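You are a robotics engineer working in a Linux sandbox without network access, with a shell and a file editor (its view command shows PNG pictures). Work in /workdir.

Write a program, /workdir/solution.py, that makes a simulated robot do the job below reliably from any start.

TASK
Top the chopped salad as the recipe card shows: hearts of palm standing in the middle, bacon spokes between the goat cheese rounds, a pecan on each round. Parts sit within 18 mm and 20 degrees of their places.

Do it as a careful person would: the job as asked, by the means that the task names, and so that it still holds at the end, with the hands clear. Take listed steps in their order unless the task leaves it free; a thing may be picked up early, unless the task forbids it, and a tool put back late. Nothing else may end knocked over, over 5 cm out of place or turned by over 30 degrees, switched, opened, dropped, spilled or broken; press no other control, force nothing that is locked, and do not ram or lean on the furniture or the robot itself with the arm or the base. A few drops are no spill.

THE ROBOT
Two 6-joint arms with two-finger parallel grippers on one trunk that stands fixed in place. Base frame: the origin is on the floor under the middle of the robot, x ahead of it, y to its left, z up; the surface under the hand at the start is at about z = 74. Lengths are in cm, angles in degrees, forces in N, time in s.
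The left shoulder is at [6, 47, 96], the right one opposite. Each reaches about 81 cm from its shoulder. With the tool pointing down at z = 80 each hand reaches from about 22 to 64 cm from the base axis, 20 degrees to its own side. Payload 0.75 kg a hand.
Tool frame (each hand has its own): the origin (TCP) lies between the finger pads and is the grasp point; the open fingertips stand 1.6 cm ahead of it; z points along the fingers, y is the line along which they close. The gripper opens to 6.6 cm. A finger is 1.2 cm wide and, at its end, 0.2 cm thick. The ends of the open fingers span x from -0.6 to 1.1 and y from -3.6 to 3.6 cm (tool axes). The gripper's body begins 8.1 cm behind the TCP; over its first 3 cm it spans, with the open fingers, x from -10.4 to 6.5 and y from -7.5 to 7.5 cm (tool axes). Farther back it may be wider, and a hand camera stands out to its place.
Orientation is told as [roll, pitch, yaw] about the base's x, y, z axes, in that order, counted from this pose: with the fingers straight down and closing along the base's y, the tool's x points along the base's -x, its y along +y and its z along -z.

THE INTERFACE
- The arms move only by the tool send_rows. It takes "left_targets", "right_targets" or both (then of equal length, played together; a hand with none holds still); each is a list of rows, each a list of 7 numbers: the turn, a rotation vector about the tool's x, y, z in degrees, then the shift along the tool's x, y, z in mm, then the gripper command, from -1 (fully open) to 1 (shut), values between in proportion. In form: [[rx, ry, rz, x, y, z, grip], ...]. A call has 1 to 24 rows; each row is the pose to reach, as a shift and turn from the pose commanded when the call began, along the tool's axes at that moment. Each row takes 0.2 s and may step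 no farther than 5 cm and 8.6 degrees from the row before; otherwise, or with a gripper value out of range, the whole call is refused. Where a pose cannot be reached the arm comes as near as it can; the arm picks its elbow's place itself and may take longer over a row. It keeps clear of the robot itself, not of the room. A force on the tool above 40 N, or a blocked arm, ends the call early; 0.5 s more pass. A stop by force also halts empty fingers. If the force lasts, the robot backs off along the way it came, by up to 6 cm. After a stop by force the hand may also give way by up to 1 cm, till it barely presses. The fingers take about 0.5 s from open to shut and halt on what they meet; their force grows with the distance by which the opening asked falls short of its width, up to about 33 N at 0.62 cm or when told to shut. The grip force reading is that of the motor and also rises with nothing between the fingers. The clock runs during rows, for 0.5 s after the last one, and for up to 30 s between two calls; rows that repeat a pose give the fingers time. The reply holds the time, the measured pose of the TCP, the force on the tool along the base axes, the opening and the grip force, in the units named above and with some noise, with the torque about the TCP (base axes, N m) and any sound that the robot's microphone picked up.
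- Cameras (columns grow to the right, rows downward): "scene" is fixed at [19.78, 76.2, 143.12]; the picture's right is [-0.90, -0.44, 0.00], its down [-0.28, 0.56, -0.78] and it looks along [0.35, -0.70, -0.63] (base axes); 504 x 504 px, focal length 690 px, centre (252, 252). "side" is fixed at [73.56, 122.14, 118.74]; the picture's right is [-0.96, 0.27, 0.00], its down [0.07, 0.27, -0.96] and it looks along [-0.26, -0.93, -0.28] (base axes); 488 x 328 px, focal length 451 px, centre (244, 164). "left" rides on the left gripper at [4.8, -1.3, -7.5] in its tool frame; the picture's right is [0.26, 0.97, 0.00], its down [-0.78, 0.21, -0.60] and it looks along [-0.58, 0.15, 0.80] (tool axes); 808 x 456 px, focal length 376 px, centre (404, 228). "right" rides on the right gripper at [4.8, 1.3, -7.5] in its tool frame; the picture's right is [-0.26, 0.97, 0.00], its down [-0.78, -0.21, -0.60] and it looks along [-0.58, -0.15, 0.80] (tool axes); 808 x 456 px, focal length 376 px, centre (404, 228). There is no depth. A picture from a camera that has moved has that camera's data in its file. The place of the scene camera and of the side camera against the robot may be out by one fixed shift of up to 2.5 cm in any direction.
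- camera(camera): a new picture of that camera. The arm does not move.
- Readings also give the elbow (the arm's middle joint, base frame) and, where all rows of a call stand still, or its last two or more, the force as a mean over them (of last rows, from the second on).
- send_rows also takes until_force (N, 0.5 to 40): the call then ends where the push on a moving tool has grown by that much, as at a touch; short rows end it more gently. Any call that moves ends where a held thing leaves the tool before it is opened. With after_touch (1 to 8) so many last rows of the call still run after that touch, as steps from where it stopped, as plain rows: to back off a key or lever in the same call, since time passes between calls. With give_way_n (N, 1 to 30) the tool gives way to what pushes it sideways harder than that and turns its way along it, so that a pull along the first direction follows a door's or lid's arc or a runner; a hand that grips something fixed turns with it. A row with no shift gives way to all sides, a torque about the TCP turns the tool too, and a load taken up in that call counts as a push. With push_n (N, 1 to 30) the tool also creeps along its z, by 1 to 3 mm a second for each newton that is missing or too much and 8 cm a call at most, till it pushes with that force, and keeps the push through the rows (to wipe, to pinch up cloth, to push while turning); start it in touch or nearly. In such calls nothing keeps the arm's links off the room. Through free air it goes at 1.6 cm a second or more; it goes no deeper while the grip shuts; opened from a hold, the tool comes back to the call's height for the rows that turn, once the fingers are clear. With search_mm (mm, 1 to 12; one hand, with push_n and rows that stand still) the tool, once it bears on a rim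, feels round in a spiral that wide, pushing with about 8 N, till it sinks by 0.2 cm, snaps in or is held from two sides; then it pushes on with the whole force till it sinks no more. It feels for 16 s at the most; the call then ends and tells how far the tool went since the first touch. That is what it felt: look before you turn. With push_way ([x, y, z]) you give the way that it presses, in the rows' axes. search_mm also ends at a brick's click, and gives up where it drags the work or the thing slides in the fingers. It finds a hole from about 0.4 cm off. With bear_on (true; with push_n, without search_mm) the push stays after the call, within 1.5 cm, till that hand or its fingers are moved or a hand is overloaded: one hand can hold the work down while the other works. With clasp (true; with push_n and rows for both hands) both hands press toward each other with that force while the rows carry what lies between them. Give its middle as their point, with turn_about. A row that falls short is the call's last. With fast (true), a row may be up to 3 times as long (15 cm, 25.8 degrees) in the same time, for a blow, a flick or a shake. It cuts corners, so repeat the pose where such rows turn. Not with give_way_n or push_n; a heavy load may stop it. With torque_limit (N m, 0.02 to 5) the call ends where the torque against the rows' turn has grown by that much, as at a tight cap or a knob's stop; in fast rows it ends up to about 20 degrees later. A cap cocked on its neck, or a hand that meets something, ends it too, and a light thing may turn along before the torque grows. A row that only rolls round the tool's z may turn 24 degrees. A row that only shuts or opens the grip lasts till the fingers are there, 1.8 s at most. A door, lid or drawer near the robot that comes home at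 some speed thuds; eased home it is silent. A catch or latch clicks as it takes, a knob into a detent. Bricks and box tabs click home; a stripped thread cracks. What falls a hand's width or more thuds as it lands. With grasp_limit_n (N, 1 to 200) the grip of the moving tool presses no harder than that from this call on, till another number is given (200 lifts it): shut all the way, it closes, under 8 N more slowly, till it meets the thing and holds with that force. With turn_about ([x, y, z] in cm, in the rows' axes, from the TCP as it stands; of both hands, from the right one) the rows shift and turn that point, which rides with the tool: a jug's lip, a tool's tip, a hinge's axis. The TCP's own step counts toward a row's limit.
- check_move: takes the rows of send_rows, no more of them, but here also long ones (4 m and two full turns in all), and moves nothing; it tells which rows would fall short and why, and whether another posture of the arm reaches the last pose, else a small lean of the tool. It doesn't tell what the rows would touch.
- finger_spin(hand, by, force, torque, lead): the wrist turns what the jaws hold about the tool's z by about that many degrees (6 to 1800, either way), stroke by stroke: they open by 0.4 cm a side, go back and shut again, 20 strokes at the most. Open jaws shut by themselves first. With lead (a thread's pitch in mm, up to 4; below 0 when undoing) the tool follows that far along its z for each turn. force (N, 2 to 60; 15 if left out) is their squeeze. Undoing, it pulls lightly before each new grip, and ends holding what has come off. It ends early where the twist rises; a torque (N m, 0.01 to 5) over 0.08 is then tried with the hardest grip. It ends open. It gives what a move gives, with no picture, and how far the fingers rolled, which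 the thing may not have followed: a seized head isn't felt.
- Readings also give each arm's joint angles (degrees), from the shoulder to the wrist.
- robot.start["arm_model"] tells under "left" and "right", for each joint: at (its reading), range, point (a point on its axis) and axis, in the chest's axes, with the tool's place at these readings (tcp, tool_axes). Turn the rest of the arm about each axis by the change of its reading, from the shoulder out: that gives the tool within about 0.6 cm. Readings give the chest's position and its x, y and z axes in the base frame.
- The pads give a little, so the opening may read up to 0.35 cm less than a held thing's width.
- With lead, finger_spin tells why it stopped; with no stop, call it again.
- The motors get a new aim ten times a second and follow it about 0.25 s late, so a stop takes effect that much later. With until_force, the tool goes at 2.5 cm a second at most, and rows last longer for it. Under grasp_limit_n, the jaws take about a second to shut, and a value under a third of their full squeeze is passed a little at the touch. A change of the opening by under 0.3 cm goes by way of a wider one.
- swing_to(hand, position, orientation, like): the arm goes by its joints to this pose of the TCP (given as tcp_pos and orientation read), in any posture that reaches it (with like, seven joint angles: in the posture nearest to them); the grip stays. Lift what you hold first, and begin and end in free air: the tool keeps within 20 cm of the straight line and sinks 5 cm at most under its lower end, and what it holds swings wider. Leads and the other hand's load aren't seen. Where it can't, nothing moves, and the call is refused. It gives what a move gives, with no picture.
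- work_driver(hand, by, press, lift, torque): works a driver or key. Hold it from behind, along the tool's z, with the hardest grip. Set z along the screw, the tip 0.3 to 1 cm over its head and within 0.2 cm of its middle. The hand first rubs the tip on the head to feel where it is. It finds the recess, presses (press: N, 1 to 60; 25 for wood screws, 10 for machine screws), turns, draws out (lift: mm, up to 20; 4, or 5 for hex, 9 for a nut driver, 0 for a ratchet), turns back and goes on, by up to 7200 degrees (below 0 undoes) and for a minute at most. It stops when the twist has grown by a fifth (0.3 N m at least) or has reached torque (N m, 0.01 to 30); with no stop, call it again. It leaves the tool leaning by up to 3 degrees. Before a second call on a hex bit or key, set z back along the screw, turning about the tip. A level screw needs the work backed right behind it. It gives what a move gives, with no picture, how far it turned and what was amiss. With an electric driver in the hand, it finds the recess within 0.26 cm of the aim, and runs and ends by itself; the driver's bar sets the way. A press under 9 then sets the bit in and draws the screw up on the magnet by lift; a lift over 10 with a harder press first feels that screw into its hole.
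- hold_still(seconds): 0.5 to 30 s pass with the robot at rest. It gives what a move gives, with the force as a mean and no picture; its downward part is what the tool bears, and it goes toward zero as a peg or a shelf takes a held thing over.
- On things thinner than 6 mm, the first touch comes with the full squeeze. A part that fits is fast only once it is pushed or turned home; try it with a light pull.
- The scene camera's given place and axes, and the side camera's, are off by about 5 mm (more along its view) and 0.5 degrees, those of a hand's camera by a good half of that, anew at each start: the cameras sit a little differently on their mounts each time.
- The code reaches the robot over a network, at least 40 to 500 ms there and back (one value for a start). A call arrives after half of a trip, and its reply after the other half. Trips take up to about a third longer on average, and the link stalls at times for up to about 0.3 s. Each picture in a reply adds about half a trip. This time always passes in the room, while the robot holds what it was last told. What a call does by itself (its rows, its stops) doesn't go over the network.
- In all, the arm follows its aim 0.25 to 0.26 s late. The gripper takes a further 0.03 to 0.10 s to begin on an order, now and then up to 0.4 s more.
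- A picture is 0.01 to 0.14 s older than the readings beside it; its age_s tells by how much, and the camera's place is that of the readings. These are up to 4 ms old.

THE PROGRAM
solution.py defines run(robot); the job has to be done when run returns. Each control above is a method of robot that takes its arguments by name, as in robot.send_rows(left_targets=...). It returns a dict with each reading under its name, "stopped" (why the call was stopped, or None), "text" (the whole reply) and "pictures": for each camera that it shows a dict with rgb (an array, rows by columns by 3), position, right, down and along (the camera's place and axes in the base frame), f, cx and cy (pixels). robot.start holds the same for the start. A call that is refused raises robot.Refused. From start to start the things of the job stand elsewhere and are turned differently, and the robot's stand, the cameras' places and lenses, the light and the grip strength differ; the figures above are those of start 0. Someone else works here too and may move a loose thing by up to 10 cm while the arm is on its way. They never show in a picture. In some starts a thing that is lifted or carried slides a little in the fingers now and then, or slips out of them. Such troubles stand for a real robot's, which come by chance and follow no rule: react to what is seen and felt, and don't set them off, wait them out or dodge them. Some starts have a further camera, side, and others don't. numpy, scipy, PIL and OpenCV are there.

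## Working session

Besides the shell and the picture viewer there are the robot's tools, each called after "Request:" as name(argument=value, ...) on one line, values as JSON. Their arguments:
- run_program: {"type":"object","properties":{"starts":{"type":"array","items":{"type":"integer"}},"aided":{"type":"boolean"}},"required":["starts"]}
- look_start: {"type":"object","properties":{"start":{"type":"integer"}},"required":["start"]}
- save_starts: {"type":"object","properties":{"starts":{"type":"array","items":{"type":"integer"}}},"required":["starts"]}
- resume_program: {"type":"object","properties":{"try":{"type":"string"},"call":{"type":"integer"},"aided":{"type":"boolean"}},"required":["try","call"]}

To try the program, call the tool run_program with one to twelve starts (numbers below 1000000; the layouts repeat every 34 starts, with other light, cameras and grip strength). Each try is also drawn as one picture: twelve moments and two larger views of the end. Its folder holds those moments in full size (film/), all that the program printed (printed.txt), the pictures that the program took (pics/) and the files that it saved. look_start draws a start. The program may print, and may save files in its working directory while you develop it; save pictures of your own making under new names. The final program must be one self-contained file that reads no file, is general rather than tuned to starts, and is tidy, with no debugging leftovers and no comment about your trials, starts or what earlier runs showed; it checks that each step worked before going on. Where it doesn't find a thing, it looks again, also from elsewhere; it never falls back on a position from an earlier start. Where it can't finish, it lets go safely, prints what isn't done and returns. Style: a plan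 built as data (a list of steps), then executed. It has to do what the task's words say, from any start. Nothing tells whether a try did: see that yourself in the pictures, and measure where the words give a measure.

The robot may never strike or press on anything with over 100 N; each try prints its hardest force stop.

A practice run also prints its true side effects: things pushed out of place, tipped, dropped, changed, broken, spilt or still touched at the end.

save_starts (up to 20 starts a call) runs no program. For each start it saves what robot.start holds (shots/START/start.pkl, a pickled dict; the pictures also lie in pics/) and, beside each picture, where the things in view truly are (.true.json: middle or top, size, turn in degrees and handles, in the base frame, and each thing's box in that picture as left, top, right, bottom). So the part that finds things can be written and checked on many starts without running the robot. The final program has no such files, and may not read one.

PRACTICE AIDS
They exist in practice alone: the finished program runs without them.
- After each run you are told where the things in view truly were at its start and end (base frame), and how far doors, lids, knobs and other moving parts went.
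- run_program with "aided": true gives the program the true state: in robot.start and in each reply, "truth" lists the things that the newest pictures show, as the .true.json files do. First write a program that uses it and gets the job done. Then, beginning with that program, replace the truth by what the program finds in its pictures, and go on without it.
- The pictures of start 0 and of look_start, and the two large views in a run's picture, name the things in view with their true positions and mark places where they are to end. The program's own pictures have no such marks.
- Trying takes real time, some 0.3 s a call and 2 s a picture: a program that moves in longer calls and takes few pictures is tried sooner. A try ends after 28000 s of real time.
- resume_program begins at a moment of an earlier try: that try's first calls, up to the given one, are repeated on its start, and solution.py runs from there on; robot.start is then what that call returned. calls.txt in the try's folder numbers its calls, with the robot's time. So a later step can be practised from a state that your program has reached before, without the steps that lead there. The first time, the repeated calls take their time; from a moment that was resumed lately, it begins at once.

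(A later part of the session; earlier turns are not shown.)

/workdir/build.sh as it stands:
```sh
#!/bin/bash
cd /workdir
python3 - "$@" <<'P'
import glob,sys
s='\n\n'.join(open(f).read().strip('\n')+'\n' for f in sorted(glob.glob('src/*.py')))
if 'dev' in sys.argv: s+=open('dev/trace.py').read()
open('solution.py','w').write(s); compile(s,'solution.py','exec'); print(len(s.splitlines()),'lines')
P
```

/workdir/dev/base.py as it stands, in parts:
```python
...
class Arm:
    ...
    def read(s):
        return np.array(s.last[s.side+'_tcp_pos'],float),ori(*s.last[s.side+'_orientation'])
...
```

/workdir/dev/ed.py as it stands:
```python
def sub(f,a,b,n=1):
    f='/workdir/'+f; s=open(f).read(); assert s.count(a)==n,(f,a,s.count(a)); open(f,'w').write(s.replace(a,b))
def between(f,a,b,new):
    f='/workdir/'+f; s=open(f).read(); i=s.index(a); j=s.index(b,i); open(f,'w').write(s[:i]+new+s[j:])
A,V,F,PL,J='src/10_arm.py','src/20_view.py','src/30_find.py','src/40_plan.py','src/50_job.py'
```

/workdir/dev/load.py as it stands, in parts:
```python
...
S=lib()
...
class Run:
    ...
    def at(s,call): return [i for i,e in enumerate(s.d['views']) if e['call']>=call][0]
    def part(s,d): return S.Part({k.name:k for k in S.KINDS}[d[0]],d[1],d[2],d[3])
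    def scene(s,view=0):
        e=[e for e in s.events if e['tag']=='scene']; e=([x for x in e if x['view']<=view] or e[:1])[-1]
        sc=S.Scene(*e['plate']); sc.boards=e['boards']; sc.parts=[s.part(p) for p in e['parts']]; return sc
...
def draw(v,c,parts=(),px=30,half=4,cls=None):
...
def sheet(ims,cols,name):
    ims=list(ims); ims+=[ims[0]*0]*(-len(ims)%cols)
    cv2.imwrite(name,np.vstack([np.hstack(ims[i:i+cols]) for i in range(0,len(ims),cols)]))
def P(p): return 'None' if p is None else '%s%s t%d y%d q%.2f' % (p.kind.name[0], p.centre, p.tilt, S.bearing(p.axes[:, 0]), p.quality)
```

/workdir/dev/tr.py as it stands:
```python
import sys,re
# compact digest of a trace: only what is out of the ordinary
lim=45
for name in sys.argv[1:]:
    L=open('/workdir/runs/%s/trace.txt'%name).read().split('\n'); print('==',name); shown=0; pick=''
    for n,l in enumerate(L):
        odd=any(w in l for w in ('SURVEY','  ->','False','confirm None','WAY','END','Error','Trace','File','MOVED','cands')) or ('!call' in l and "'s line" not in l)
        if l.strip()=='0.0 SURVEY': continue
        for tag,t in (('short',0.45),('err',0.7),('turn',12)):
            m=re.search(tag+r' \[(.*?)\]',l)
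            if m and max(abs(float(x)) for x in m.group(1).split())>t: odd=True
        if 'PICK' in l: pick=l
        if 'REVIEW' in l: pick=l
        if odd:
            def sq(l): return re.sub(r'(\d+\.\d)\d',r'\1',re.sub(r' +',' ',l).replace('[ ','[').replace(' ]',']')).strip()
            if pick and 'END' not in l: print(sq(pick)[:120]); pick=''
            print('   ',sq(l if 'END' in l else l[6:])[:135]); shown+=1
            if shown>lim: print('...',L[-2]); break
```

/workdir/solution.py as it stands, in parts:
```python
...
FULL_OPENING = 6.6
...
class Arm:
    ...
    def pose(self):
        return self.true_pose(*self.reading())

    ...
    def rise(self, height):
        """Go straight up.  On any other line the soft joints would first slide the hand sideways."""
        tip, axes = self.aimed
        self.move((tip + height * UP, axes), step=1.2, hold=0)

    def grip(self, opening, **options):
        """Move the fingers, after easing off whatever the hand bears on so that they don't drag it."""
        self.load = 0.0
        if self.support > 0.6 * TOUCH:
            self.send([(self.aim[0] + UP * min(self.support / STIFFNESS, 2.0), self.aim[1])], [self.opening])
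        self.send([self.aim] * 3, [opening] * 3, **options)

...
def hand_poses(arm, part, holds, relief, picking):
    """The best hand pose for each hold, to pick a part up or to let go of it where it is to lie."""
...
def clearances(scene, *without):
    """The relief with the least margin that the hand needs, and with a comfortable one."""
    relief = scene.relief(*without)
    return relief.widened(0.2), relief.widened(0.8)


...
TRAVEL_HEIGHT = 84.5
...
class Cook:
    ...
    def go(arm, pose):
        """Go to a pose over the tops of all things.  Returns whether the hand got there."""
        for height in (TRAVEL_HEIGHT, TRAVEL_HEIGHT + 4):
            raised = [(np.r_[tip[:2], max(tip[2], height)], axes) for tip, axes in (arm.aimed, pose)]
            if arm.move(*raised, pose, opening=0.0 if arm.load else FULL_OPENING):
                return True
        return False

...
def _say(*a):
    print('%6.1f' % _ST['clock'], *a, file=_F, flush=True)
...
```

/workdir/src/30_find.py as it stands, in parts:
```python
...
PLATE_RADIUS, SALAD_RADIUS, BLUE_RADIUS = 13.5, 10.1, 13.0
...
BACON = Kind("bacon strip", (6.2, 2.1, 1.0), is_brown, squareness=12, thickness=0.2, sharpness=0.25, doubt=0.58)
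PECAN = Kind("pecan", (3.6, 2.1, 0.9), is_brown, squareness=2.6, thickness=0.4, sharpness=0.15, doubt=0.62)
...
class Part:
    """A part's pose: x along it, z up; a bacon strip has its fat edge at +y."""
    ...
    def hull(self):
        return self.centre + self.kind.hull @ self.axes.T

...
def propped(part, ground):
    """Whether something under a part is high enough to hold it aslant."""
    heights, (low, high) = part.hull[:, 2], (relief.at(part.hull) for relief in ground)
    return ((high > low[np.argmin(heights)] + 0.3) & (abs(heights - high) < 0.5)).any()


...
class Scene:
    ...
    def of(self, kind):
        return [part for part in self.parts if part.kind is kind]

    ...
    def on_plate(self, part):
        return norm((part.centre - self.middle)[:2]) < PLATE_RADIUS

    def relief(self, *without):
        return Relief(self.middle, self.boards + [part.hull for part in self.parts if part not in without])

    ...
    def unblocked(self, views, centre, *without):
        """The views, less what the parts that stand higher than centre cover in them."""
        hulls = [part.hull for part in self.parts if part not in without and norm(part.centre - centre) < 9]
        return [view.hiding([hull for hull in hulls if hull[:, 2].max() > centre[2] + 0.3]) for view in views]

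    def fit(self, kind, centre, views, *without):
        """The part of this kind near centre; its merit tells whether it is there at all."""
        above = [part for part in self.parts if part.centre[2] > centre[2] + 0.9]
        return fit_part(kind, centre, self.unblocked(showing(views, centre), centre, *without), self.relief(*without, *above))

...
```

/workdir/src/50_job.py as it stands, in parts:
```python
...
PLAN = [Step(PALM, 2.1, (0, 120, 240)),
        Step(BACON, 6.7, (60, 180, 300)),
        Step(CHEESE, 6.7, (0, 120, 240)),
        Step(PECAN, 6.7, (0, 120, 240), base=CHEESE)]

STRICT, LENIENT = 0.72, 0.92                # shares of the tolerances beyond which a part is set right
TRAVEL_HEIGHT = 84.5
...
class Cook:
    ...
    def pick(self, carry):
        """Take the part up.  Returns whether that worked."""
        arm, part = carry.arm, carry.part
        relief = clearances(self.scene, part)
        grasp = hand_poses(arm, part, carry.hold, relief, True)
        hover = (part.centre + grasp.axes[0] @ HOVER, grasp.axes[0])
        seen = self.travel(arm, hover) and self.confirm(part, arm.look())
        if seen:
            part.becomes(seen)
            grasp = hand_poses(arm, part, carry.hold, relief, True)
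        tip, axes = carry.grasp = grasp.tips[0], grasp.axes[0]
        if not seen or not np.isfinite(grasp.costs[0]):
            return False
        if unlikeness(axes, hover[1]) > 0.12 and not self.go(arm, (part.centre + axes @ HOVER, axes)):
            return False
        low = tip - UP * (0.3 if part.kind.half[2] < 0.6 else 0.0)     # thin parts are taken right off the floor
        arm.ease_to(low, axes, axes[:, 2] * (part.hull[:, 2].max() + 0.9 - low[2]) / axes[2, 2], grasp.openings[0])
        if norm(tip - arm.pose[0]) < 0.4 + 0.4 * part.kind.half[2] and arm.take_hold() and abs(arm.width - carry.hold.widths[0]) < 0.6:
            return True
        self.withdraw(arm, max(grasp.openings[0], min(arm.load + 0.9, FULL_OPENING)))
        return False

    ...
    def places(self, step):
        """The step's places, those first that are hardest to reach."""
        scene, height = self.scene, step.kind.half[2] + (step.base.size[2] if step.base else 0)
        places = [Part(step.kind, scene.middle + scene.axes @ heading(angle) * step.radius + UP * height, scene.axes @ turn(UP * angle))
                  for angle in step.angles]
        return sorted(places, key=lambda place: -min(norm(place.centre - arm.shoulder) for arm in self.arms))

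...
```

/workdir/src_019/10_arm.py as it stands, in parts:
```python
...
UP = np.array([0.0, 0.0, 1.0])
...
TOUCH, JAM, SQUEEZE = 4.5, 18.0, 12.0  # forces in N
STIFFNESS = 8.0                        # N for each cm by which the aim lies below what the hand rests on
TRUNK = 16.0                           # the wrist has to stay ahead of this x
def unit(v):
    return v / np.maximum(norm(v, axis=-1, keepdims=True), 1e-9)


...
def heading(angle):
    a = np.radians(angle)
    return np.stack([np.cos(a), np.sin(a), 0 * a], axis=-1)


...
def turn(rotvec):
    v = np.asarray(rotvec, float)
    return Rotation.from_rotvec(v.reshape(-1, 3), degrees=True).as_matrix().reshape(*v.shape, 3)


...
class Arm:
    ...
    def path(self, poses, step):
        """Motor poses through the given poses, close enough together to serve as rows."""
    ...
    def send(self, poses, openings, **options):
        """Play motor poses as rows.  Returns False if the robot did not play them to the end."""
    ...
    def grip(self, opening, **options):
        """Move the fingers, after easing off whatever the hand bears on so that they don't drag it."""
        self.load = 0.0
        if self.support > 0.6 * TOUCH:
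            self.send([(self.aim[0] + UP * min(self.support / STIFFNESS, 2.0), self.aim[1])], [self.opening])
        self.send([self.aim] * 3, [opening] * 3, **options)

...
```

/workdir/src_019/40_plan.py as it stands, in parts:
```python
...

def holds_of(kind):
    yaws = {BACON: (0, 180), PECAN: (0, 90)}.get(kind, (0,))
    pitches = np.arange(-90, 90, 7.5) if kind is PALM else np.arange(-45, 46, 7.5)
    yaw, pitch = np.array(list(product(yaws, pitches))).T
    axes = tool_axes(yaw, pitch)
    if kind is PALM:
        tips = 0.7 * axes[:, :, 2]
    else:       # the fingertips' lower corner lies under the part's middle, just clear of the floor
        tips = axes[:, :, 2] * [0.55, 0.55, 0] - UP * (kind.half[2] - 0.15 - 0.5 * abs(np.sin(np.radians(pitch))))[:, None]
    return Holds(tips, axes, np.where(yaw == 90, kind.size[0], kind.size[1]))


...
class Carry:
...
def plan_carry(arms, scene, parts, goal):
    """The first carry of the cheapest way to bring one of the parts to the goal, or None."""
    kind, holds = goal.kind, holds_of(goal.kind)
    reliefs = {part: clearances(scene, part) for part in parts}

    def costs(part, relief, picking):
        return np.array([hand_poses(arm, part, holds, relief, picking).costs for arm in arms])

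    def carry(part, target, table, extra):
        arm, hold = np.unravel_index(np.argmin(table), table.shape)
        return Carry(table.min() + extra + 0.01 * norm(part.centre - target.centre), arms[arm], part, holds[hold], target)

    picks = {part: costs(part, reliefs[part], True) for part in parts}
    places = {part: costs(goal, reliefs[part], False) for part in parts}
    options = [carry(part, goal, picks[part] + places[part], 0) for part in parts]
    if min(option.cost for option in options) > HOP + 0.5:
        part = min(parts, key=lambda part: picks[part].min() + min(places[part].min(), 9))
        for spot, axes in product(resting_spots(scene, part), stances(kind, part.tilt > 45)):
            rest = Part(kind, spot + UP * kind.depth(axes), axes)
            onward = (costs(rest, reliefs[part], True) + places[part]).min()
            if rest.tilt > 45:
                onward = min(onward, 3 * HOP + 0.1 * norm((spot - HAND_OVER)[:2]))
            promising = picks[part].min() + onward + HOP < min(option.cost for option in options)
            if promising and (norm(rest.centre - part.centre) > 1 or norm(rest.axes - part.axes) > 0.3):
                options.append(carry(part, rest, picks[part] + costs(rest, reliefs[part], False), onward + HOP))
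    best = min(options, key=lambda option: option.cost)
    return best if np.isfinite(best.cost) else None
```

```bash
cd /workdir; for f in runs/01[3489]_*/trace.txt runs/02*/trace.txt; do grep -B6 -A8 "left the tool" $f | grep -E "PICK|picked|hold|left the|  -> " | sed -E 's/ +/ /g; s/the commanded pose is now the measured one//' | cut -c1-130 | sed "s|^|$(echo $f | cut -d/ -f2) |" | head -12; done | grep -v 020_start39 | head -50; python3 - <<'E'
import sys; sys.argv=['x','018_*','019_*','020_*']
exec(open('dev/s1.py').read().split("if __name__")[0])
for k in 'hbgp':
    w=np.sort([r['w'] for r in R if r['kind']==k and r['ok']]); print(k,w[:5],w[-16:] if k=='p' else w[-5:])
E
```

```text
013_start12  723.0 PICK call 363 left cost 2.2 p[33.12 -8.91 74.45] t0 y89 q1.00 => p[63.63 4.69 78.85] t0 y0 q0.00
013_start12  744.0 picked True w 1.96
013_start12  749.3 !call 377 stopped in row 16 (left hand): the held thing left the tool;  [2.6, -1.5, -0.6] w 0.79 ['heard: thud', 'stopped i
013_start12  977.6 PICK call 476 left cost 2.3 p[32.9 -8.84 74.45] t0 y90 q0.99 => p[63.62 4.63 78.85] t0 y0 q0.00
013_start12  995.4 picked True w 1.98
013_start12 1006.3 !call 487 stopped in row 20 (left hand): the held thing left the tool;  [6.4, -6.1, -0.5] w 0.74 ['stopped in row 20 (left 
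014_start12  816.5 PICK call 396 right cost 3.0 p[ 46.71 -29.54 75.36] t0 y2 q0.92 => p[33. 0. 74.45] t0 y0 q0.00
014_start12  831.6 picked True w 2.04
014_start12  836.5 hold w 2.01 shift [0.42 0.03 0.08] turn [ 0. -0. -1.86]
014_start12  839.3 !call 406 stopped in row 5 (right hand): the held thing left the tool;  [3.3, 4.7, 0.6] w 0.0 ['stopped in row 5 (right han
014_start12  852.4 -> p[30.55 0.43 74.37] t0 y-10 q1.00 TRUE[29.8 0.4 74.5] t0 y-9
014_start12  852.4 PICK call 413 left cost 0.4 p[30.55 0.43 74.37] t0 y-10 q1.00 => p[53.75 10.51 78.85] t0 y119 q0.00
014_start12  871.5 picked True w 2.0
014_start12  878.9 hold w 2.0 shift [-0.22 -0.01 0.47] turn [-0. -0. 1.93]
014_start5  764.5 PICK call 410 right cost 1.9 p[ 41.54 -42.41 75.35] t0 y0 q0.99 => p[55.12 0.94 78.85] t0 y117 q0.00
014_start5  776.2 picked True w 3.45
014_start5  780.9 !call 419 stopped in row 14 (right hand): the held thing left the tool;  [-0.5, -0.6, 0.5] w 1.56 ['stopped in row 14 (righ
014_start5  795.3 -> p[ 48.11 -28.62 75.29] t0 y166 q1.00 TRUE[ 48.3 -28. 75.5] t0 y167
014_start5  795.3 PICK call 426 right cost 2.0 p[ 48.11 -28.62 75.29] t0 y166 q1.00 => p[55.12 0.94 78.85] t0 y117 q0.00
014_start5  812.0 picked True w 3.44
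h [2.25 2.26 2.26 2.26 2.27] [2.33 2.33 2.33 2.33 2.34]
b [2.1  2.1  2.11 2.11 2.11] [2.19 2.2  2.2  2.21 2.26]
g [3.64 3.64 3.64 3.64 3.64] [3.72 3.72 3.72 3.72 3.73]
p [1.95 1.95 1.96 1.96 1.96] [2.05 2.08 3.22 3.42 3.43 3.44 3.44 3.44 3.45 3.45 3.46 3.46 3.47 3.65 3.65 3.68]
```

```bash
cd /workdir; PYTHONPATH=dev python3 - <<'E'
from ed import *
sub(A,"STIFFNESS = 8.0                        # N for each cm by which the aim lies below what the hand rests on","STIFFNESS = 13000.0                    # of the arm about its shoulder, in N cm per radian")
sub(A,'''            self.send([(self.aim[0] + UP * min(self.support / STIFFNESS, 2.0), self.aim[1])], [self.opening])
''','''            reach = (self.aim[0] - self.shoulder) * [1, 1, 0]
            lift = min((self.support - 1) * norm(reach) ** 2 / STIFFNESS, 1.4)
            self.send([(self.aim[0] + lift * (UP + 0.2 * unit(reach)), self.aim[1])], [self.opening])
''')
sub(F,'''    """Whether something under a part is high enough to hold it aslant."""
    heights, (low, high) = part.hull[:, 2], (relief.at(part.hull) for relief in ground)
    return ((high > low[np.argmin(heights)] + 0.3) & (abs(heights - high) < 0.5)).any()
''','''    """Whether a part's lowest point is on the ground, and something higher holds it aslant."""
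    heights, (low, high) = part.hull[:, 2], (relief.at(part.hull) for relief in ground)
    floor = low[np.argmin(heights)]
    return heights.min() < floor + 0.7 and ((high > floor + 0.3) & (abs(heights - high) < 0.5)).any()
''')
sub(F,'''        """The views, less what the parts that stand higher than centre cover in them."""
        hulls = [part.hull for part in self.parts if part not in without and norm(part.centre - centre) < 9]
''','''        """The views, less what is covered in them by the salad and the parts that stand higher than centre."""
        hulls = [part.hull for part in self.parts if part not in without and norm(part.centre - centre) < 9]
        if SALAD_RADIUS < norm((centre - self.middle)[:2]) < PLATE_RADIUS:
            hulls.append(self.middle + heading(np.arange(0, 360, 10.0)) * (SALAD_RADIUS + 0.2))
''')
E
cat > /tmp/o5.py <<'E'
import sys; sys.path.insert(0,'dev')
from load import *
r=Run('020_start39'); ims=[]; sc=r.scene(); print(sc.middle)
rv=[e for e in r.events if e['tag']=='review']
for e in [e for e in r.events if e['tag']=='study' and np.linalg.norm(e['part'][1][:2]-[48,-0.5])<2]:
    c=[x for x in r.events if x['tag']=='confirm' and x['view']<e['view']][-1]; sc.parts=[r.part(d) for d in c['parts'] if np.linalg.norm(d[1]-e['part'][1])>2]
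    vs=[r[i] for i in range(e['view']-2,e['view']+1)]
    p=sc.fit(S.PECAN,e['prior'][1],vs); T=[t for t in vs[-1].truth if t['name'][0]=='c' and np.linalg.norm(t['centre']-p.centre)<2]
    print(e['view'],P(r.part(e['part'])),'->',P(p),T and (T[0]['centre'],T[0]['tilt'],T[0]['yaw']))
    for v in vs: ims.append(draw(v,p.centre,[p],px=30,half=3.5))
sheet(ims[:18],6,'/tmp/a.png')
r=Run('020_start20'); sc=r.scene()
e=[e for e in r.events if e['tag']=='review'][-1]; sc.parts=[r.part(d) for d in e['parts']]; p=[q for q in sc.of(S.PECAN) if q.centre[0]>48][0]
print(P(sc.fit(S.PECAN,np.array([49.7,-1.2,78.85]),[r[i] for i in range(e['view']-2,e['view']+1)],p)))
E
OMP_NUM_THREADS=1 python3 /tmp/o5.py
```

```text
[58.4 -5.1 76.8]
90 p[47.86 -1.29 75.57] t42 y67 q0.77 -> p[48.03 -1.48 75.79] t0 y70 q0.80 ([47.8, -0.8, 75.8], 21, 71.0)
97 p[48.04 -1.16 75.56] t44 y67 q0.76 -> p[48.13 -1.24 75.73] t19 y69 q0.91 ([47.9, -0.7, 75.8], 21, 70.0)
101 p[48.06 -1.2  75.56] t44 y66 q0.73 -> p[48.19 -1.33 75.74] t0 y69 q0.85 ([48.0, -0.7, 75.8], 21, 71.0)
105 p[48.39 -0.46 75.61] t37 y66 q0.75 -> p[48.4  -0.52 75.71] t21 y71 q0.95 ([48.2, 0.0, 75.8], 21, 74.0)
109 p[48.63  0.36 75.69] t30 y74 q0.83 -> p[48.68  0.32 75.75] t21 y78 q0.95 ([48.4, 0.9, 75.9], 22, 79.0)
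113 p[48.34  0.04 76.3 ] t33 y69 q0.74 -> p[48.57 -0.08 75.86] t22 y94 q0.88 ([48.3, 0.5, 75.9], 21, 94.0)
174 p[48.33  0.01 76.26] t33 y70 q0.73 -> p[48.59 -0.08 75.83] t20 y93 q0.87 ([48.3, 0.5, 75.9], 21, 94.0)
187 p[48.29 -0.16 76.25] t35 y70 q0.71 -> p[48.51 -0.28 75.84] t21 y94 q0.87 ([48.2, 0.3, 75.8], 21, 94.0)
191 p[48.2   0.12 76.27] t34 y68 q0.74 -> p[48.45  0.01 75.8 ] t22 y90 q0.88 ([48.1, 0.6, 75.8], 21, 93.0)
195 p[48.07 -0.2  76.26] t40 y67 q0.67 -> p[48.33 -0.32 75.79] t20 y92 q0.89 ([48.0, 0.2, 75.8], 21, 92.0)
198 p[48.05 -0.2  76.22] t37 y68 q0.71 -> p[48.31 -0.31 75.75] t23 y90 q0.85 ([48.0, 0.2, 75.8], 21, 92.0)
202 p[47.92 -0.33 76.25] t36 y69 q0.72 -> p[48.2  -0.47 75.82] t19 y91 q0.85 ([47.9, 0.1, 75.8], 21, 93.0)
205 p[47.91 -0.35 76.11] t33 y69 q0.66 -> p[48.2  -0.47 75.84] t22 y91 q0.83 ([47.9, 0.1, 75.8], 21, 93.0)
209 p[47.83 -0.63 76.21] t40 y71 q0.71 -> p[48.07 -0.74 75.81] t23 y91 q0.83 ([47.8, -0.2, 75.8], 21, 92.0)
213 p[47.41 -1.64 76.29] t36 y78 q0.74 -> p[47.63 -1.62 75.78] t36 y93 q0.93 ([47.4, -1.1, 75.9], 21, 95.0)
p[49.51 -1.34 78.89] t0 y39 q0.75
```

View /tmp/a.png

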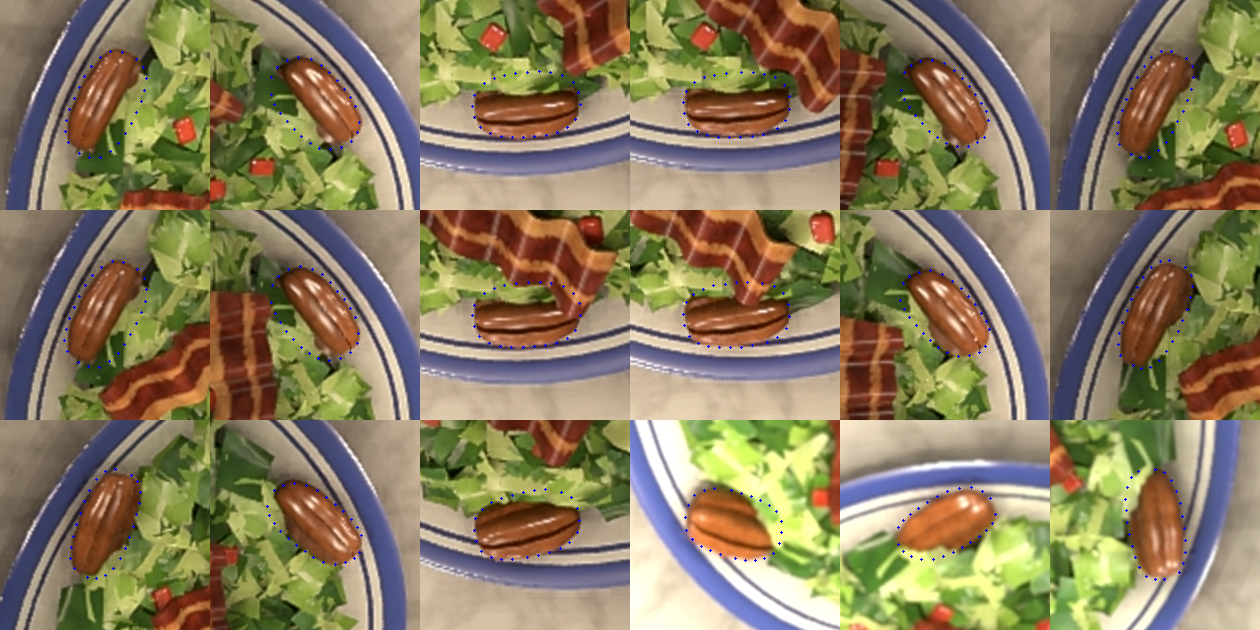

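```bash
cd /workdir; PYTHONPATH=dev python3 - <<'E'
from ed import *
sub(F,'''    def relief(self, *without):''','''    def perched(self, part):
        return any(map(part.rests_on, self.parts))

    def relief(self, *without):''')
sub(PL,'''def holds_of(kind):
    yaws = {BACON: (0, 180), PECAN: (0, 90)}.get(kind, (0,))
''','''def holds_of(kind, perched):
    """A pecan may also be held by its ends, but not on a round, which the fingers would take along."""
    yaws = {BACON: (0, 180), PECAN: (0,) if perched else (0, 90)}.get(kind, (0,))
''')
sub(PL,"holds_of(goal.kind)","holds_of(goal.kind, any(map(scene.perched, parts)))")
sub(J,'''        low = tip - UP * (0.3 if part.kind.half[2] < 0.6 else 0.0)     # thin parts are taken right off the floor
''','''        low = tip - UP * 0.3 * (part.kind.half[2] < 0.6 and not self.scene.perched(part))     # thin parts: right off the floor
''')
sub(J,"abs(arm.width - carry.hold.widths[0]) < 0.6:","-0.3 < arm.width - carry.hold.widths[0] < 0.5:")
sub(J,"STRICT, LENIENT = 0.72, 0.92 ","STRICT, LENIENT = 0.78, 0.92 ")
E
grep -n "holds_of" dev/*.py | head; cat > dev/p3.py <<'E'
# offline: planning picks from the gutter round the plate
import sys; sys.path.insert(0,'dev')
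from load import *
for name in sys.argv[1:]:
    r=Run(name); sc=r.scene(); arms=list(r.arms.values())
    c=S.Cook.__new__(S.Cook); c.scene=sc; c.arms=arms; c.share=0.78
    for upto,kind in ((0,S.PALM),(1,S.BACON),(2,S.CHEESE),(3,S.PECAN)):
        line=name[9:]+' '+kind.name[:2]
        for ang in range(0,360,45):
            sc.parts=[p for st in S.PLAN[:upto] for p in c.places(st)]
            out=S.heading(float(ang)); R=S.turn(np.cross(out,S.UP)*18)@S.turn(S.UP*(ang+90))
            if kind is S.PALM: R=S.turn(S.UP*ang)@S.turn([90,0,0])
            rr=10.0+kind.half[1]*0.97+(0.3 if kind is S.BACON else 0)
            p=S.Part(kind,np.r_[(sc.middle+out*rr)[:2],np.interp(rr,[10.1,13.5],[75.2,76.2])+(1.25 if kind is S.PALM else kind.half[2])-0.05],R); sc.parts.append(p)
            k=next(filter(None,(S.plan_carry(arms,sc,[p],g) for g in c.places(S.PLAN[upto])[:1])),None)
            line+=' | %s'%('none      ' if not k else '%s %4.1f %s%s'%(k.arm.side[0],k.cost,'E' if k.hold.widths[0]>kind.size[1]+.1 else 's','D' if sc.on_plate(k.goal) else 'h'))
        print(line,flush=True)
E
export OMP_NUM_THREADS=1; (python3 dev/p3.py 020_start39 020_start2 > /tmp/g0.txt 2>&1 & python3 dev/p3.py 020_start20 020_start11 > /tmp/g1.txt 2>&1; wait); cat /tmp/g0.txt /tmp/g1.txt
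```

```text
dev/p2.py:10:    H=holds_of(BACON)
dev/solution_010.py:842:def holds_of(kind):
dev/solution_010.py:947:    kind, holds = goal.kind, holds_of(goal.kind)
dev/solution_014.py:925:def holds_of(kind):
dev/solution_014.py:1041:    kind, holds = goal.kind, holds_of(goal.kind)
39 he | none       | none       | l  7.6 sh | r  4.4 sD | r  4.8 sD | r  4.3 sD | r  4.8 sD | r  4.2 sD
39 ba | none       | none       | l 32.3 sh | l 31.7 sh | r 30.7 sh | r 29.0 sD | r 29.0 sD | r 30.1 sD
39 go | none       | none       | l  8.1 sh | l  6.8 sh | r  3.2 sD | r  3.3 sD | r  3.3 sD | r 12.9 sD
39 pe | none       | none       | l 23.1 Eh | l  9.6 Eh | r  9.9 Eh | r  9.3 Eh | r 10.1 Eh | none      
2 he | l 15.5 sD | l  4.4 sD | l  5.1 sD | l  4.2 sD | l  4.8 sD | l  4.6 sD | r  5.4 sD | r  7.3 sD
2 ba | l 31.3 sh | l 29.8 sh | l 26.5 sD | l 25.7 sD | l 25.8 sD | l 25.8 sD | l 26.5 sD | none      
2 go | l 10.2 sD | l  6.4 sD | l  1.3 sD | l  1.3 sD | l  1.4 sD | r  4.5 sh | r  5.5 sh | r 17.1 sh
2 pe | l 26.6 ED | l 19.8 Eh | l  6.4 ED | l  6.2 ED | l  6.9 ED | r  7.0 Eh | r 12.7 Eh | none      
20 he | r  4.9 sD | l  4.3 sD | l  4.5 sD | l  4.4 sD | l  4.9 sD | r  4.4 sD | r  5.1 sD | r  4.6 sD
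20 ba | l 29.9 sh | l 28.6 sh | l 26.7 sh | r 25.1 sD | r 24.0 sD | r 23.9 sD | r 23.9 sD | r 23.9 sD
20 go | r  1.9 sD | r  1.7 sD | l  1.4 sD | r  1.3 sD | r  0.8 sD | r  0.9 sD | r  0.8 sD | r  1.0 sD
20 pe | r 10.8 ED | r  8.9 ED | l  4.3 ED | l  3.8 ED | l  3.9 ED | r  6.1 ED | r  5.7 ED | r  5.8 ED
11 he | none       | l  4.1 sD | l  4.8 sD | l  4.3 sD | l  4.8 sD | l  4.4 sD | r  7.4 sh | none      
11 ba | none       | l 31.7 sh | l 29.5 sh | l 27.6 sD | l 27.7 sD | l 28.3 sD | r 30.7 sh | none      
11 go | none       | l 11.2 sD | l  2.5 sD | l  2.6 sD | l  2.5 sD | r  5.9 sh | r  7.1 sh | none      
11 pe | none       | none       | l  8.7 ED | l  8.2 ED | l  8.8 ED | r  8.8 Eh | r 16.1 Eh | none      
```

```bash
cd /workdir; cat > dev/stress.py <<'E'

# ==== practice only: let parts fall over the plate
_RNG = []
_place = Cook.place
def _dropping(c, carry):
    if not _RNG: _RNG.extend([np.random.default_rng(int(abs(c.scene.middle[0]) * 1000)), []])
    rng, done = _RNG
    if c.scene.on_plate(carry.goal) and done.count(carry.part.kind) < 1 + (carry.part.kind is PECAN) and rng.random() < 0.45:
        done.append(carry.part.kind); arm = carry.arm
        release = hand_poses(arm, carry.goal, carry.hold, clearances(c.scene, carry.part), False)
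        arm.rise(4.5)
        line = [release.tips[0] + (arm.pose[0] - release.tips[0]) * t for t in np.linspace(0, 1, 60)]
        line = [p for p in line if norm((p - c.scene.middle)[:2]) < 13]
        spot = line[rng.integers(len(line))]
        c.go(arm, (np.r_[spot[:2], TRAVEL_HEIGHT], release.axes[0]))
        arm.grip(min(arm.width + 1.5, FULL_OPENING)); _say('  -> DROPPED at r %.1f' % norm((spot - c.scene.middle)[:2]), spot)
        raise Slip
    return _place(c, carry)
Cook.place = _dropping
E
sed -i "s|^open('solution.py','w')|if 'stress' in sys.argv: s+=open('dev/stress.py').read()\nopen('solution.py','w')|" build.sh; ./build.sh dev stress
```

```text
1533 lines
```

Request:
run_program(starts=[26,27,28,29], aided=true)

```text
start 26: the program ran to its end; ended at 1666 s after 791 calls; force stops 0; side effects: none; picture: runs/021_start26/film.png
truly, at the start (base frame, cm): salad plate middle [54.0, 0.7, 75.4], turned -86.0 degrees; heart of palm piece middle [36.8, 23.9, 75.3], turned 136.0 degrees; heart of palm piece middle [67.0, 32.0, 75.3], turned 147.0 degrees; heart of palm piece middle [62.1, 39.9, 75.3], turned 170.0 degrees; bacon strip middle [72.0, -40.6, 74.5], turned -67.0 degrees; bacon strip middle [39.7, -21.8, 75.0], turned 22.0 degrees; bacon strip middle [35.2, -40.3, 74.5], turned 51.0 degrees; goat cheese round middle [55.2, 37.7, 75.8], turned 12.0 degrees; goat cheese round middle [56.7, 32.2, 75.8], turned 105.0 degrees; goat cheese round middle [56.3, 23.3, 75.8], turned 8.0 degrees; candied pecan middle [46.3, -21.3, 75.5], turned 7.0 degrees; candied pecan middle [46.3, -28.5, 75.5], turned -5.0 degrees; candied pecan middle [46.8, -32.9, 75.5], turned -148.0 degrees; white prep board middle [51.0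, -28.5, 74.5], turned -90.0 degrees
truly, at the end (base frame, cm): salad plate middle [54.0, 0.7, 75.4], turned -86.0 degrees; heart of palm piece middle [56.1, 1.2, 78.1], turned 112.0 degrees; heart of palm piece middle [52.9, 2.6, 78.1], turned 100.0 degrees; heart of palm piece middle [53.2, -1.2, 78.1], turned 143.0 degrees; bacon strip middle [47.4, -0.1, 77.3], turned -177.0 degrees; bacon strip middle [57.0, -6.0, 77.3], turned -42.0 degrees; bacon strip middle [57.0, 7.1, 77.3], turned 69.0 degrees; goat cheese round middle [55.2, 37.7, 75.8], turned 12.0 degrees; goat cheese round middle [37.8, -11.3, 75.9], turned -17.0 degrees; goat cheese round middle [60.3, 1.3, 77.6], turned -23.0 degrees; candied pecan middle [46.3, -21.3, 75.5], turned 7.0 degrees; candied pecan middle [46.3, -28.5, 75.5], turned -5.0 degrees; candied pecan middle [46.8, -32.9, 75.5], turned -148.0 degrees; white prep board middle [51.0, -28.5, 74.5], turned -90.0 degrees; maple prep board middle [51.7, 30.2, 74.5], turned -85.0 degrees
Not finished: not everything was found. Not in place: 2 x goat cheese round, 3 x pecan

start 27: the program ran to its end; ended at 1760 s after 903 calls; force stops 0; side effects: none; picture: runs/021_start27/film.png
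truly, at the start (base frame, cm): salad plate middle [57.6, 4.9, 75.4], turned -90.0 degrees; heart of palm piece middle [68.2, 46.3, 75.3], turned -87.0 degrees; heart of palm piece middle [40.9, 22.1, 75.3], turned -167.0 degrees; heart of palm piece middle [43.1, 34.8, 75.3], turned -121.0 degrees; bacon strip middle [53.9, -43.7, 74.5], turned -24.0 degrees; bacon strip middle [35.5, -5.4, 74.5], turned -53.0 degrees; bacon strip middle [36.2, -13.4, 74.5], turned 83.0 degrees; goat cheese round middle [59.1, 43.6, 75.8], turned 145.0 degrees; goat cheese round middle [58.5, 34.4, 75.8], turned -34.0 degrees; goat cheese round middle [60.0, 26.3, 75.8], turned 3.0 degrees; candied pecan middle [55.0, -14.6, 75.5], turned 31.0 degrees; candied pecan middle [53.9, -23.2, 75.5], turned -3.0 degrees; candied pecan middle [54.1, -30.4, 75.5], turned 5.0 degrees; maple prep board middle [56.0, 33.5, 74.5], turned -90.0 degrees
truly, at the end (base frame, cm): salad plate middle [57.7, 4.8, 75.4], turned -90.0 degrees; heart of palm piece middle [56.7, 3.2, 78.1], turned -50.0 degrees; heart of palm piece middle [59.4, 4.7, 78.1], turned 137.0 degrees; heart of palm piece middle [56.7, 6.0, 78.1], turned -173.0 degrees; bacon strip middle [61.1, 10.6, 77.3], turned 61.0 degrees; bacon strip middle [62.0, -1.2, 77.3], turned -66.0 degrees; bacon strip middle [50.8, 4.8, 77.3], turned 180.0 degrees; goat cheese round middle [54.1, -0.9, 77.6], turned 37.0 degrees; goat cheese round middle [54.4, 10.7, 77.6], turned -48.0 degrees; goat cheese round middle [64.8, 5.3, 77.6], turned 62.0 degrees; candied pecan middle [62.1, 4.1, 77.8], turned -41.0 degrees; candied pecan middle [64.5, 5.0, 78.9], turned -10.0 degrees; candied pecan middle [54.1, -0.9, 78.9], turned -127.0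 degrees; maple prep board middle [55.9, 33.5, 74.5], turned -90.0 degrees; white prep board middle [59.0, -22.8, 74.5], turned -88.0 degrees
Not finished: not everything was found. Not in place: 1 x pecan

start 28: the program ran to its end; ended at 1365 s after 645 calls; force stops 0; side effects: none; picture: runs/021_start28/film.png
truly, at the start (base frame, cm): salad plate middle [51.4, 5.0, 75.4], turned -85.0 degrees; heart of palm piece middle [42.8, 46.5, 76.3], turned 13.0 degrees; heart of palm piece middle [45.2, 27.7, 76.3], turned 34.0 degrees; heart of palm piece middle [49.0, 33.7, 76.3], turned 61.0 degrees; bacon strip middle [29.7, -8.2, 74.5], turned -34.0 degrees; bacon strip middle [70.9, -19.1, 74.5], turned 62.0 degrees; bacon strip middle [66.2, -40.0, 74.5], turned -127.0 degrees; goat cheese round middle [60.8, 41.7, 74.8], turned 124.0 degrees; goat cheese round middle [52.5, 39.2, 75.8], turned 23.0 degrees; goat cheese round middle [55.0, 34.0, 75.8], turned 131.0 degrees; candied pecan middle [43.9, -19.3, 75.5], turned 4.0 degrees; candied pecan middle [42.5, -26.5, 75.5], turned 38.0 degrees; candied pecan middle [43.1, -33.7, 75.5], turned 0.0 degrees; white prep board middle [48.2, -26.7, 74.5], turned -93.0 degrees; maple prep board middle [49.0, 37.3, 74.5], turned -62.0 degrees
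truly, at the end (base frame, cm): salad plate middle [51.4, 5.0, 75.4], turned -85.0 degrees; heart of palm piece middle [50.7, 3.0, 78.1], turned -49.0 degrees; heart of palm piece middle [53.6, 5.2, 78.1], turned -66.0 degrees; heart of palm piece middle [50.4, 6.8, 78.1], turned -78.0 degrees; bacon strip middle [55.2, -0.6, 77.3], turned -58.0 degrees; bacon strip middle [70.9, -19.1, 74.5], turned 62.0 degrees; bacon strip middle [41.0, 5.4, 76.4], turned 84.0 degrees; goat cheese round middle [60.8, 41.7, 74.8], turned 124.0 degrees; goat cheese round middle [52.5, 39.2, 75.8], turned 23.0 degrees; goat cheese round middle [55.0, 34.0, 75.8], turned 131.0 degrees; candied pecan middle [43.9, -19.3, 75.5], turned 4.0 degrees; candied pecan middle [42.5, -26.5, 75.5], turned 38.0 degrees; candied pecan middle [43.1, -33.7, 75.5], turned 0.0 degrees; maple prep board middle [49.0, 37.3, 74.5], turned -62.0 degrees; white prep board middle [48.2, -26.7, 74.5], turned -93.0 degrees
Not finished: not everything was found. Not in place: 2 x bacon strip, 3 x goat cheese round, 3 x pecan

start 29: the program ran to its end; ended at 912 s after 423 calls; force stops 0; side effects: none; picture: runs/021_start29/film.png
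truly, at the start (base frame, cm): salad plate middle [52.6, 6.4, 75.4], turned -92.0 degrees; heart of palm piece middle [27.3, 25.4, 75.3], turned 114.0 degrees; heart of palm piece middle [67.6, 27.9, 75.3], turned 4.0 degrees; heart of palm piece middle [58.5, 39.9, 76.3], turned 48.0 degrees; bacon strip middle [29.3, -2.4, 74.5], turned -101.0 degrees; bacon strip middle [56.0, -28.9, 75.5], turned 42.0 degrees; bacon strip middle [63.4, -12.3, 74.5], turned 50.0 degrees; goat cheese round middle [55.7, 46.4, 75.4], turned -37.0 degrees; goat cheese round middle [55.5, 34.2, 75.8], turned -154.0 degrees; goat cheese round middle [55.0, 26.3, 75.8], turned 3.0 degrees; candied pecan middle [45.1, -19.8, 75.5], turned 6.0 degrees; candied pecan middle [45.0, -27.0, 75.5], turned -6.0 degrees; candied pecan middle [43.7, -33.0, 75.5], turned 23.0 degrees; white prep board middle [49.7, -27.1, 74.5], turned -91.0 degrees; maple prep board middle [51.0, 33.5, 74.5], turned -90.0 degrees
truly, at the end (base frame, cm): salad plate middle [53.0, 6.8, 75.4], turned -92.0 degrees; heart of palm piece middle [54.4, 6.8, 78.1], turned 179.0 degrees; heart of palm piece middle [51.6, 8.6, 78.1], turned -29.0 degrees; heart of palm piece middle [52.1, 4.8, 78.1], turned 42.0 degrees; bacon strip middle [44.2, -0.1, 76.0], turned -48.0 degrees; bacon strip middle [55.9, 1.0, 77.3], turned -64.0 degrees; bacon strip middle [56.6, 12.3, 77.3], turned 58.0 degrees; goat cheese round middle [55.7, 46.4, 75.4], turned -37.0 degrees; goat cheese round middle [55.5, 34.2, 75.8], turned -154.0 degrees; goat cheese round middle [55.0, 26.3, 75.8], turned 3.0 degrees; candied pecan middle [45.1, -19.8, 75.5], turned 6.0 degrees; candied pecan middle [45.0, -27.0, 75.5], turned -6.0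 degrees; candied pecan middle [43.7, -33.0, 75.5], turned 23.0 degrees; white prep board middle [49.7, -27.1, 74.5], turned -91.0 degrees; maple prep board middle [51.0, 33.5, 74.5], turned -90.0 degrees
Not finished: the parts would not stay in their places. Not in place: 1 x bacon strip, 3 x goat cheese round, 3 x pecan
```

```bash
cd /workdir; sed -i 's/^lim=45/import os; lim=int(os.environ.get("LIM",45))/' dev/tr.py; LIM=26 python3 dev/tr.py 021_start26 021_start28 021_start29
```

```text
== 021_start26
75.1 PICK call 45 left cost 1.2 h[36.9 23.6 75.3] t0 y-16 q0.6 => h[55.9 0.4 78.1] t0 y4 q0.0
    -> DROPPED at r 9.8 [49.3 8.9 77.9]
    cands h[44.6 21.7 76.2] t0 y-22 q0.7 ; h[55.2 21.4 77.8] t89 y76 q0.3
    -> h[44.6 21.7 76.2] t0 y-22 q0.7 TRUE[44.5 22. 76.3] t0 y62
    -> h[44.6 21.7 76.3] t0 y-43 q0.7 TRUE[44.5 22. 76.3] t0 y62
189.2 PICK call 89 left cost 2.9 h[67.1 31.3 75.3] t0 y-41 q0.6 => h[52.9 -1.5 78.1] t0 y-116 q0.0
    picked False w 4.1
    cands h[76.1 33.2 75.3] t0 y-40 q0.6 ; h[77.9 21.3 75.4] t89 y130 q0.5
    -> h[76.1 33.2 75.3] t0 y-40 q0.6 TRUE[75.9 33.9 75.3] t0 y148
295.6 REVIEW
    -> b[39.4 -22.0 74.9] t13 y23 q0.9 TRUE[39.7 -21.8 75.] t9 y22
334.2 PICK call 163 right cost 4.0 b[39.4 -22.0 74.9] t13 y23 q0.9 => b[57.6 -5.2 77.3] t0 y-55 q0.0
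    -> DROPPED at r 6.9 [56.7 -6.0 77.7]
    -> b[56.7 -6.2 77.1] t0 y-41 q0.9 TRUE[57. -6. 77.3] t0 y-42
546.8 REVIEW
    -> b[56.7 -6.2 77.1] t0 y-41 q0.9 TRUE[57. -6. 77.3] t0 y-42
636.4 PICK call 315 left cost 2.1 g[56.9 31.7 75.8] t0 y-31 q0.8 => g[50.9 -5.7 77.6] t0 y-116 q0.0
    -> DROPPED at r 3.9 [51.5 -2.8 77.8]
    cands g[66.2 2.7 76.7] t0 y-5 q0.3 ; g[53.3 -11.3 77.5] t89 y8 q0.3
    SURVEY
    cands g[54.0 -11.1 77.4] t77 y-176 q0.3 ; g[54.8 13.3 76.5] t0 y-11 q0.3
    cands g[54.1 -11.1 77.2] t76 y-174 q0.4 ; g[52.1 -15.0 74.8] t0 y-14 q0.3
    cands g[44.0 -19. 75.8] t9 y-33 q0.4 ; g[79.7 20.8 74.7] t0 y-1 q0.3
    cands g[44. -19.0 75.9] t10 y-36 q0.3 ; g[44. -31.2 75.5] t0 y-24 q0.3
    cands g[37.6 -11.3 74.9] t0 y-23 q0.3 ; g[50.5 12.5 76.9] t0 y-41 q0.3
    1666.1 END cpu 228 pictures 271 calls 791
== 021_start28
    -> h[44.9 27.7 76.3] t0 y-39 q0.7 TRUE[45.2 27.7 76.3] t0 y34
127.2 PICK call 53 left cost 0.6 h[44.9 27.7 76.3] t0 y-39 q0.7 => h[53.3 5.2 78.1] t0 y5 q0.0
    ease [53.7 4.8 77.9] lean14 slack 1.6 short [0.1 -0.2 0.7] calls 3 aim-pose [-0.1 -0.1 0.1] sup 6.1
170.3 PICK call 75 left cost 0.8 h[48.5 33.7 76.4] t0 y-31 q0.7 => h[50.4 3.2 78.1] t0 y-115 q0.0
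    -> DROPPED at r 7.5 [49.8 12.4 78.1]
    -> h[47.0 12.3 77.8] t89 y100 q0.7 TRUE[47.2 12.3 78.] t90 y98
    -> h[42.2 46.5 76.3] t0 y-22 q0.7 TRUE[42.8 46.5 76.3] t0 y13
418.9 PICK call 202 left cost 0.7 b[32.9 -0.2 74.5] t0 y-28 q0.9 => b[54.1 11.1 77.3] t0 y64 q0.0
    -> DROPPED at r 10.7 [40.6 4.2 77.5]
    cands b[41.9 5.2 76.9] t44 y-123 q0.6 ; b[42.7 7.4 75.7] t0 y49 q0.5
    SURVEY
    cands b[42.3 5.4 76.3] t17 y56 q0.6 ; b[53.1 36.7 77.1] t0 y-64 q0.3
    cands b[42.4 5.3 76.4] t16 y52 q0.6 ; b[53.1 37.1 77.1] t0 y-62 q0.3
    cands b[42.1 6.1 77.0] t0 y78 q0.6 ; b[42.5 5.4 75.8] t0 y50 q0.6
    cands b[42.3 5.4 75.6] t0 y54 q0.6 ; b[53.1 36.6 77.1] t0 y120 q0.3
    cands b[42.2 5.3 77.0] t0 y70 q0.6 ; b[42.3 5.8 76.1] t0 y60 q0.5
    1365.2 END cpu 138 pictures 245 calls 645
== 021_start29
115.5 PICK call 53 left cost 0.7 h[28.0 24.8 75.2] t0 y-22 q0.5 => h[55.1 5.0 78.1] t0 y-3 q0.0
    placed True h[54.3 5.1 78.1] t0 y0 q0.6 err [-0.7 0.0 0.0] TRUE[54. 6.4 78.1] t0 y179
232.7 PICK call 120 left cost 1.7 b[29.4 -3.0 74.4] t0 y-102 q0.8 => b[56.0 -0.7 77.3] t0 y-63 q0.0
    -> DROPPED at r 10.2 [45.7 -2.0 77.7]
    -> b[43.9 -1.5 76.1] t0 y-52 q0.8 TRUE[43.7 -0.6 76.1] t160 y-50
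    -> b[55.7 -30.3 75.4] t0 y41 q0.9 TRUE[56. -28.9 75.5] t0 y42
471.4 PICK call 230 right cost 12.0 b[43.9 -1.5 76.1] t0 y-52 q0.8 => b[46.3 5.5 77.3] t0 y176 q0.0
    ease [43.9 -1.3 76.1] lean23 slack 3.6 short [-0.5 -0. -0.8] calls 3 aim-pose [-0.2 -0.0 -1.1] sup 7.4
    picked False w 3.9
    -> b[44.1 -1.6 76.2] t0 y-52 q0.8 TRUE[43.7 -0.6 76.1] t160 y-50
507.9 PICK call 248 left cost 10.8 b[44.1 -1.6 76.2] t0 y-52 q0.8 => b[46.3 5.5 77.3] t0 y176 q0.0
    picked False w 3.9
    -> b[44.3 -1.1 76.0] t16 y-50 q0.8 TRUE[44.1 -0.1 76.] t160 y-48
551.5 PICK call 269 right cost 24.8 b[44.3 -1.1 76.0] t16 y-50 q0.8 => b[33. 0. 74.5] t0 y29 q0.0
    ease [44.7 -1.1 76.0] lean9 slack 0.5 short [0.0 -0.4 -1.0] calls 3 aim-pose [0. -0.0 0.0] sup 15.3
    picked False w 4.7
    -> b[44.4 -1.1 76.5] t26 y128 q0.8 TRUE[44.1 -0.1 76.] t160 y-48
590.5 PICK call 286 left cost 4.3 b[44.4 -1.1 76.5] t26 y128 q0.8 => b[46.3 5.5 77.3] t0 y176 q0.0
    picked False w 2.9
    cands b[44.3 -1.0 76.5] t27 y-51 q0.8 ; b[44.7 1.7 76.8] t15 y37 q0.7
    -> b[44.3 -1.0 76.5] t27 y-51 q0.8 TRUE[44.2 -0.1 76.] t160 y-48
    cands b[44.3 -0.9 76.5] t27 y128 q0.8 ; b[44.4 1.9 76.6] t19 y48 q0.6
    -> b[44.3 -0.9 76.5] t27 y128 q0.8 TRUE[44.2 -0.1 76.] t160 y-48
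    cands b[44.3 -0.9 76.5] t26 y128 q0.8 ; b[44.5 1.9 76.7] t16 y45 q0.6
    -> b[44.3 -0.9 76.5] t26 y128 q0.8 TRUE[44.2 -0.1 76.] t160 y-48
    cands b[44.3 -1. 76.5] t25 y128 q0.8 ; b[44.7 1.8 76.7] t12 y39 q0.7
    -> b[44.3 -1. 76.5] t25 y128 q0.8 TRUE[44.2 -0.1 76.] t160 y-48
    cands b[44.3 -0.9 76.5] t26 y128 q0.8 ; b[44.5 1.8 76.7] t16 y44 q0.6
    -> b[44.3 -0.9 76.5] t26 y128 q0.8 TRUE[44.2 -0.1 76.] t160 y-48
    cands b[44.3 -0.9 76.5] t27 y128 q0.8 ; b[44.7 1.8 76.8] t15 y41 q0.7
    -> b[44.3 -0.9 76.5] t27 y128 q0.8 TRUE[44.2 -0.1 76.] t160 y-48
    cands b[44.3 -0.9 76.5] t26 y129 q0.8 ; b[44.5 1.9 76.8] t16 y44 q0.6
    -> b[44.3 -0.9 76.5] t26 y129 q0.8 TRUE[44.2 -0.1 76.] t160 y-48
...  912.4 END cpu 193 pictures 112 calls 423
```

```bash
cd /workdir; LIM=40 python3 dev/tr.py 021_start27
```

```text
== 021_start27
139.0 PICK call 65 left cost 1.6 h[42.7 34.6 75.3] t0 y-38 q0.6 => h[56.2 2.9 78.1] t0 y-120 q0.0
    -> DROPPED at r 10.9 [51.6 14.1 77.9]
    -> h[50. 13.1 76.5] t89 y41 q0.5 TRUE[50.3 13.2 76.5] t111 y41
509.6 PICK call 253 left cost 1.6 g[58.1 34.3 75.8] t0 y-32 q0.8 => g[53.9 -1. 77.6] t0 y-120 q0.0
    -> DROPPED at r 11.4 [55.8 16.0 77.9]
    -> g[56.3 16.5 76.3] t17 y-26 q0.6 TRUE[56.6 16.6 76.5] t22 y-42
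673.9 PICK call 349 left cost 3.2 p[32.9 -0.0 74.4] t0 y30 q0.9 => p[63.9 4.7 78.8] t0 y0 q0.0
    -> DROPPED at r 5.4 [62.6 4.5 79.1]
    cands p[61.4 4.4 77.8] t49 y99 q0.6 ; p[54. 7.6 77.0] t0 y-24 q0.6
    -> p[61.4 4.4 77.8] t60 y96 q0.7 TRUE[61.6 4.5 77.9] t70 y-85
821.9 PICK call 424 right cost 1.0 p[53.8 -30.6 75.3] t0 y5 q0.9 => p[53.8 -1.0 78.8] t0 y-120 q0.0
    -> DROPPED at r 8.8 [53.9 -3.3 78.8]
    cands p[53.7 -1.4 78.7] t0 y18 q0.2 ; p[63.8 4.8 78.9] t0 y-17 q0.1
    SURVEY
    cands p[62.5 -23.9 75.4] t0 y126 q1.0 ; p[56.5 8.5 76.9] t0 y34 q0.3
    -> p[62.5 -23.9 75.4] t0 y126 q1.0 TRUE[62.8 -23.7 75.5] t180 y126
1009.3 PICK call 523 left cost 6.7 p[61.4 4.4 77.8] t60 y96 q0.7 => p[54.0 10.6 78.8] t0 y119 q0.0
    ease [61.3 4.3 77.2] lean38 slack 1.0 short [-0.0 0.3 -0.6] calls 3 aim-pose [0.4 0.3 -0.4] sup 4.5
    picked False w 4.5
    cands p[62.3 4.6 78.1] t0 y10 q0.6 ; p[56.1 8.1 76.8] t0 y-27 q0.3
    SURVEY
    cands p[64.6 5.2 78.3] t0 y140 q0.7 ; p[53.0 11.8 76.7] t0 y134 q0.3
    cands p[64.5 5.2 78.3] t0 y145 q0.8 ; p[53.1 11.9 76.6] t0 y-38 q0.3
    cands p[64.4 4.6 78.3] t0 y11 q0.7 ; p[53.1 11.5 78.4] t0 y132 q0.3
    cands p[56.5 8.6 76.9] t0 y38 q0.3 ; p[53.2 11.1 77.9] t0 y46 q0.2
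    1760.4 END cpu 170 pictures 272 calls 903
```

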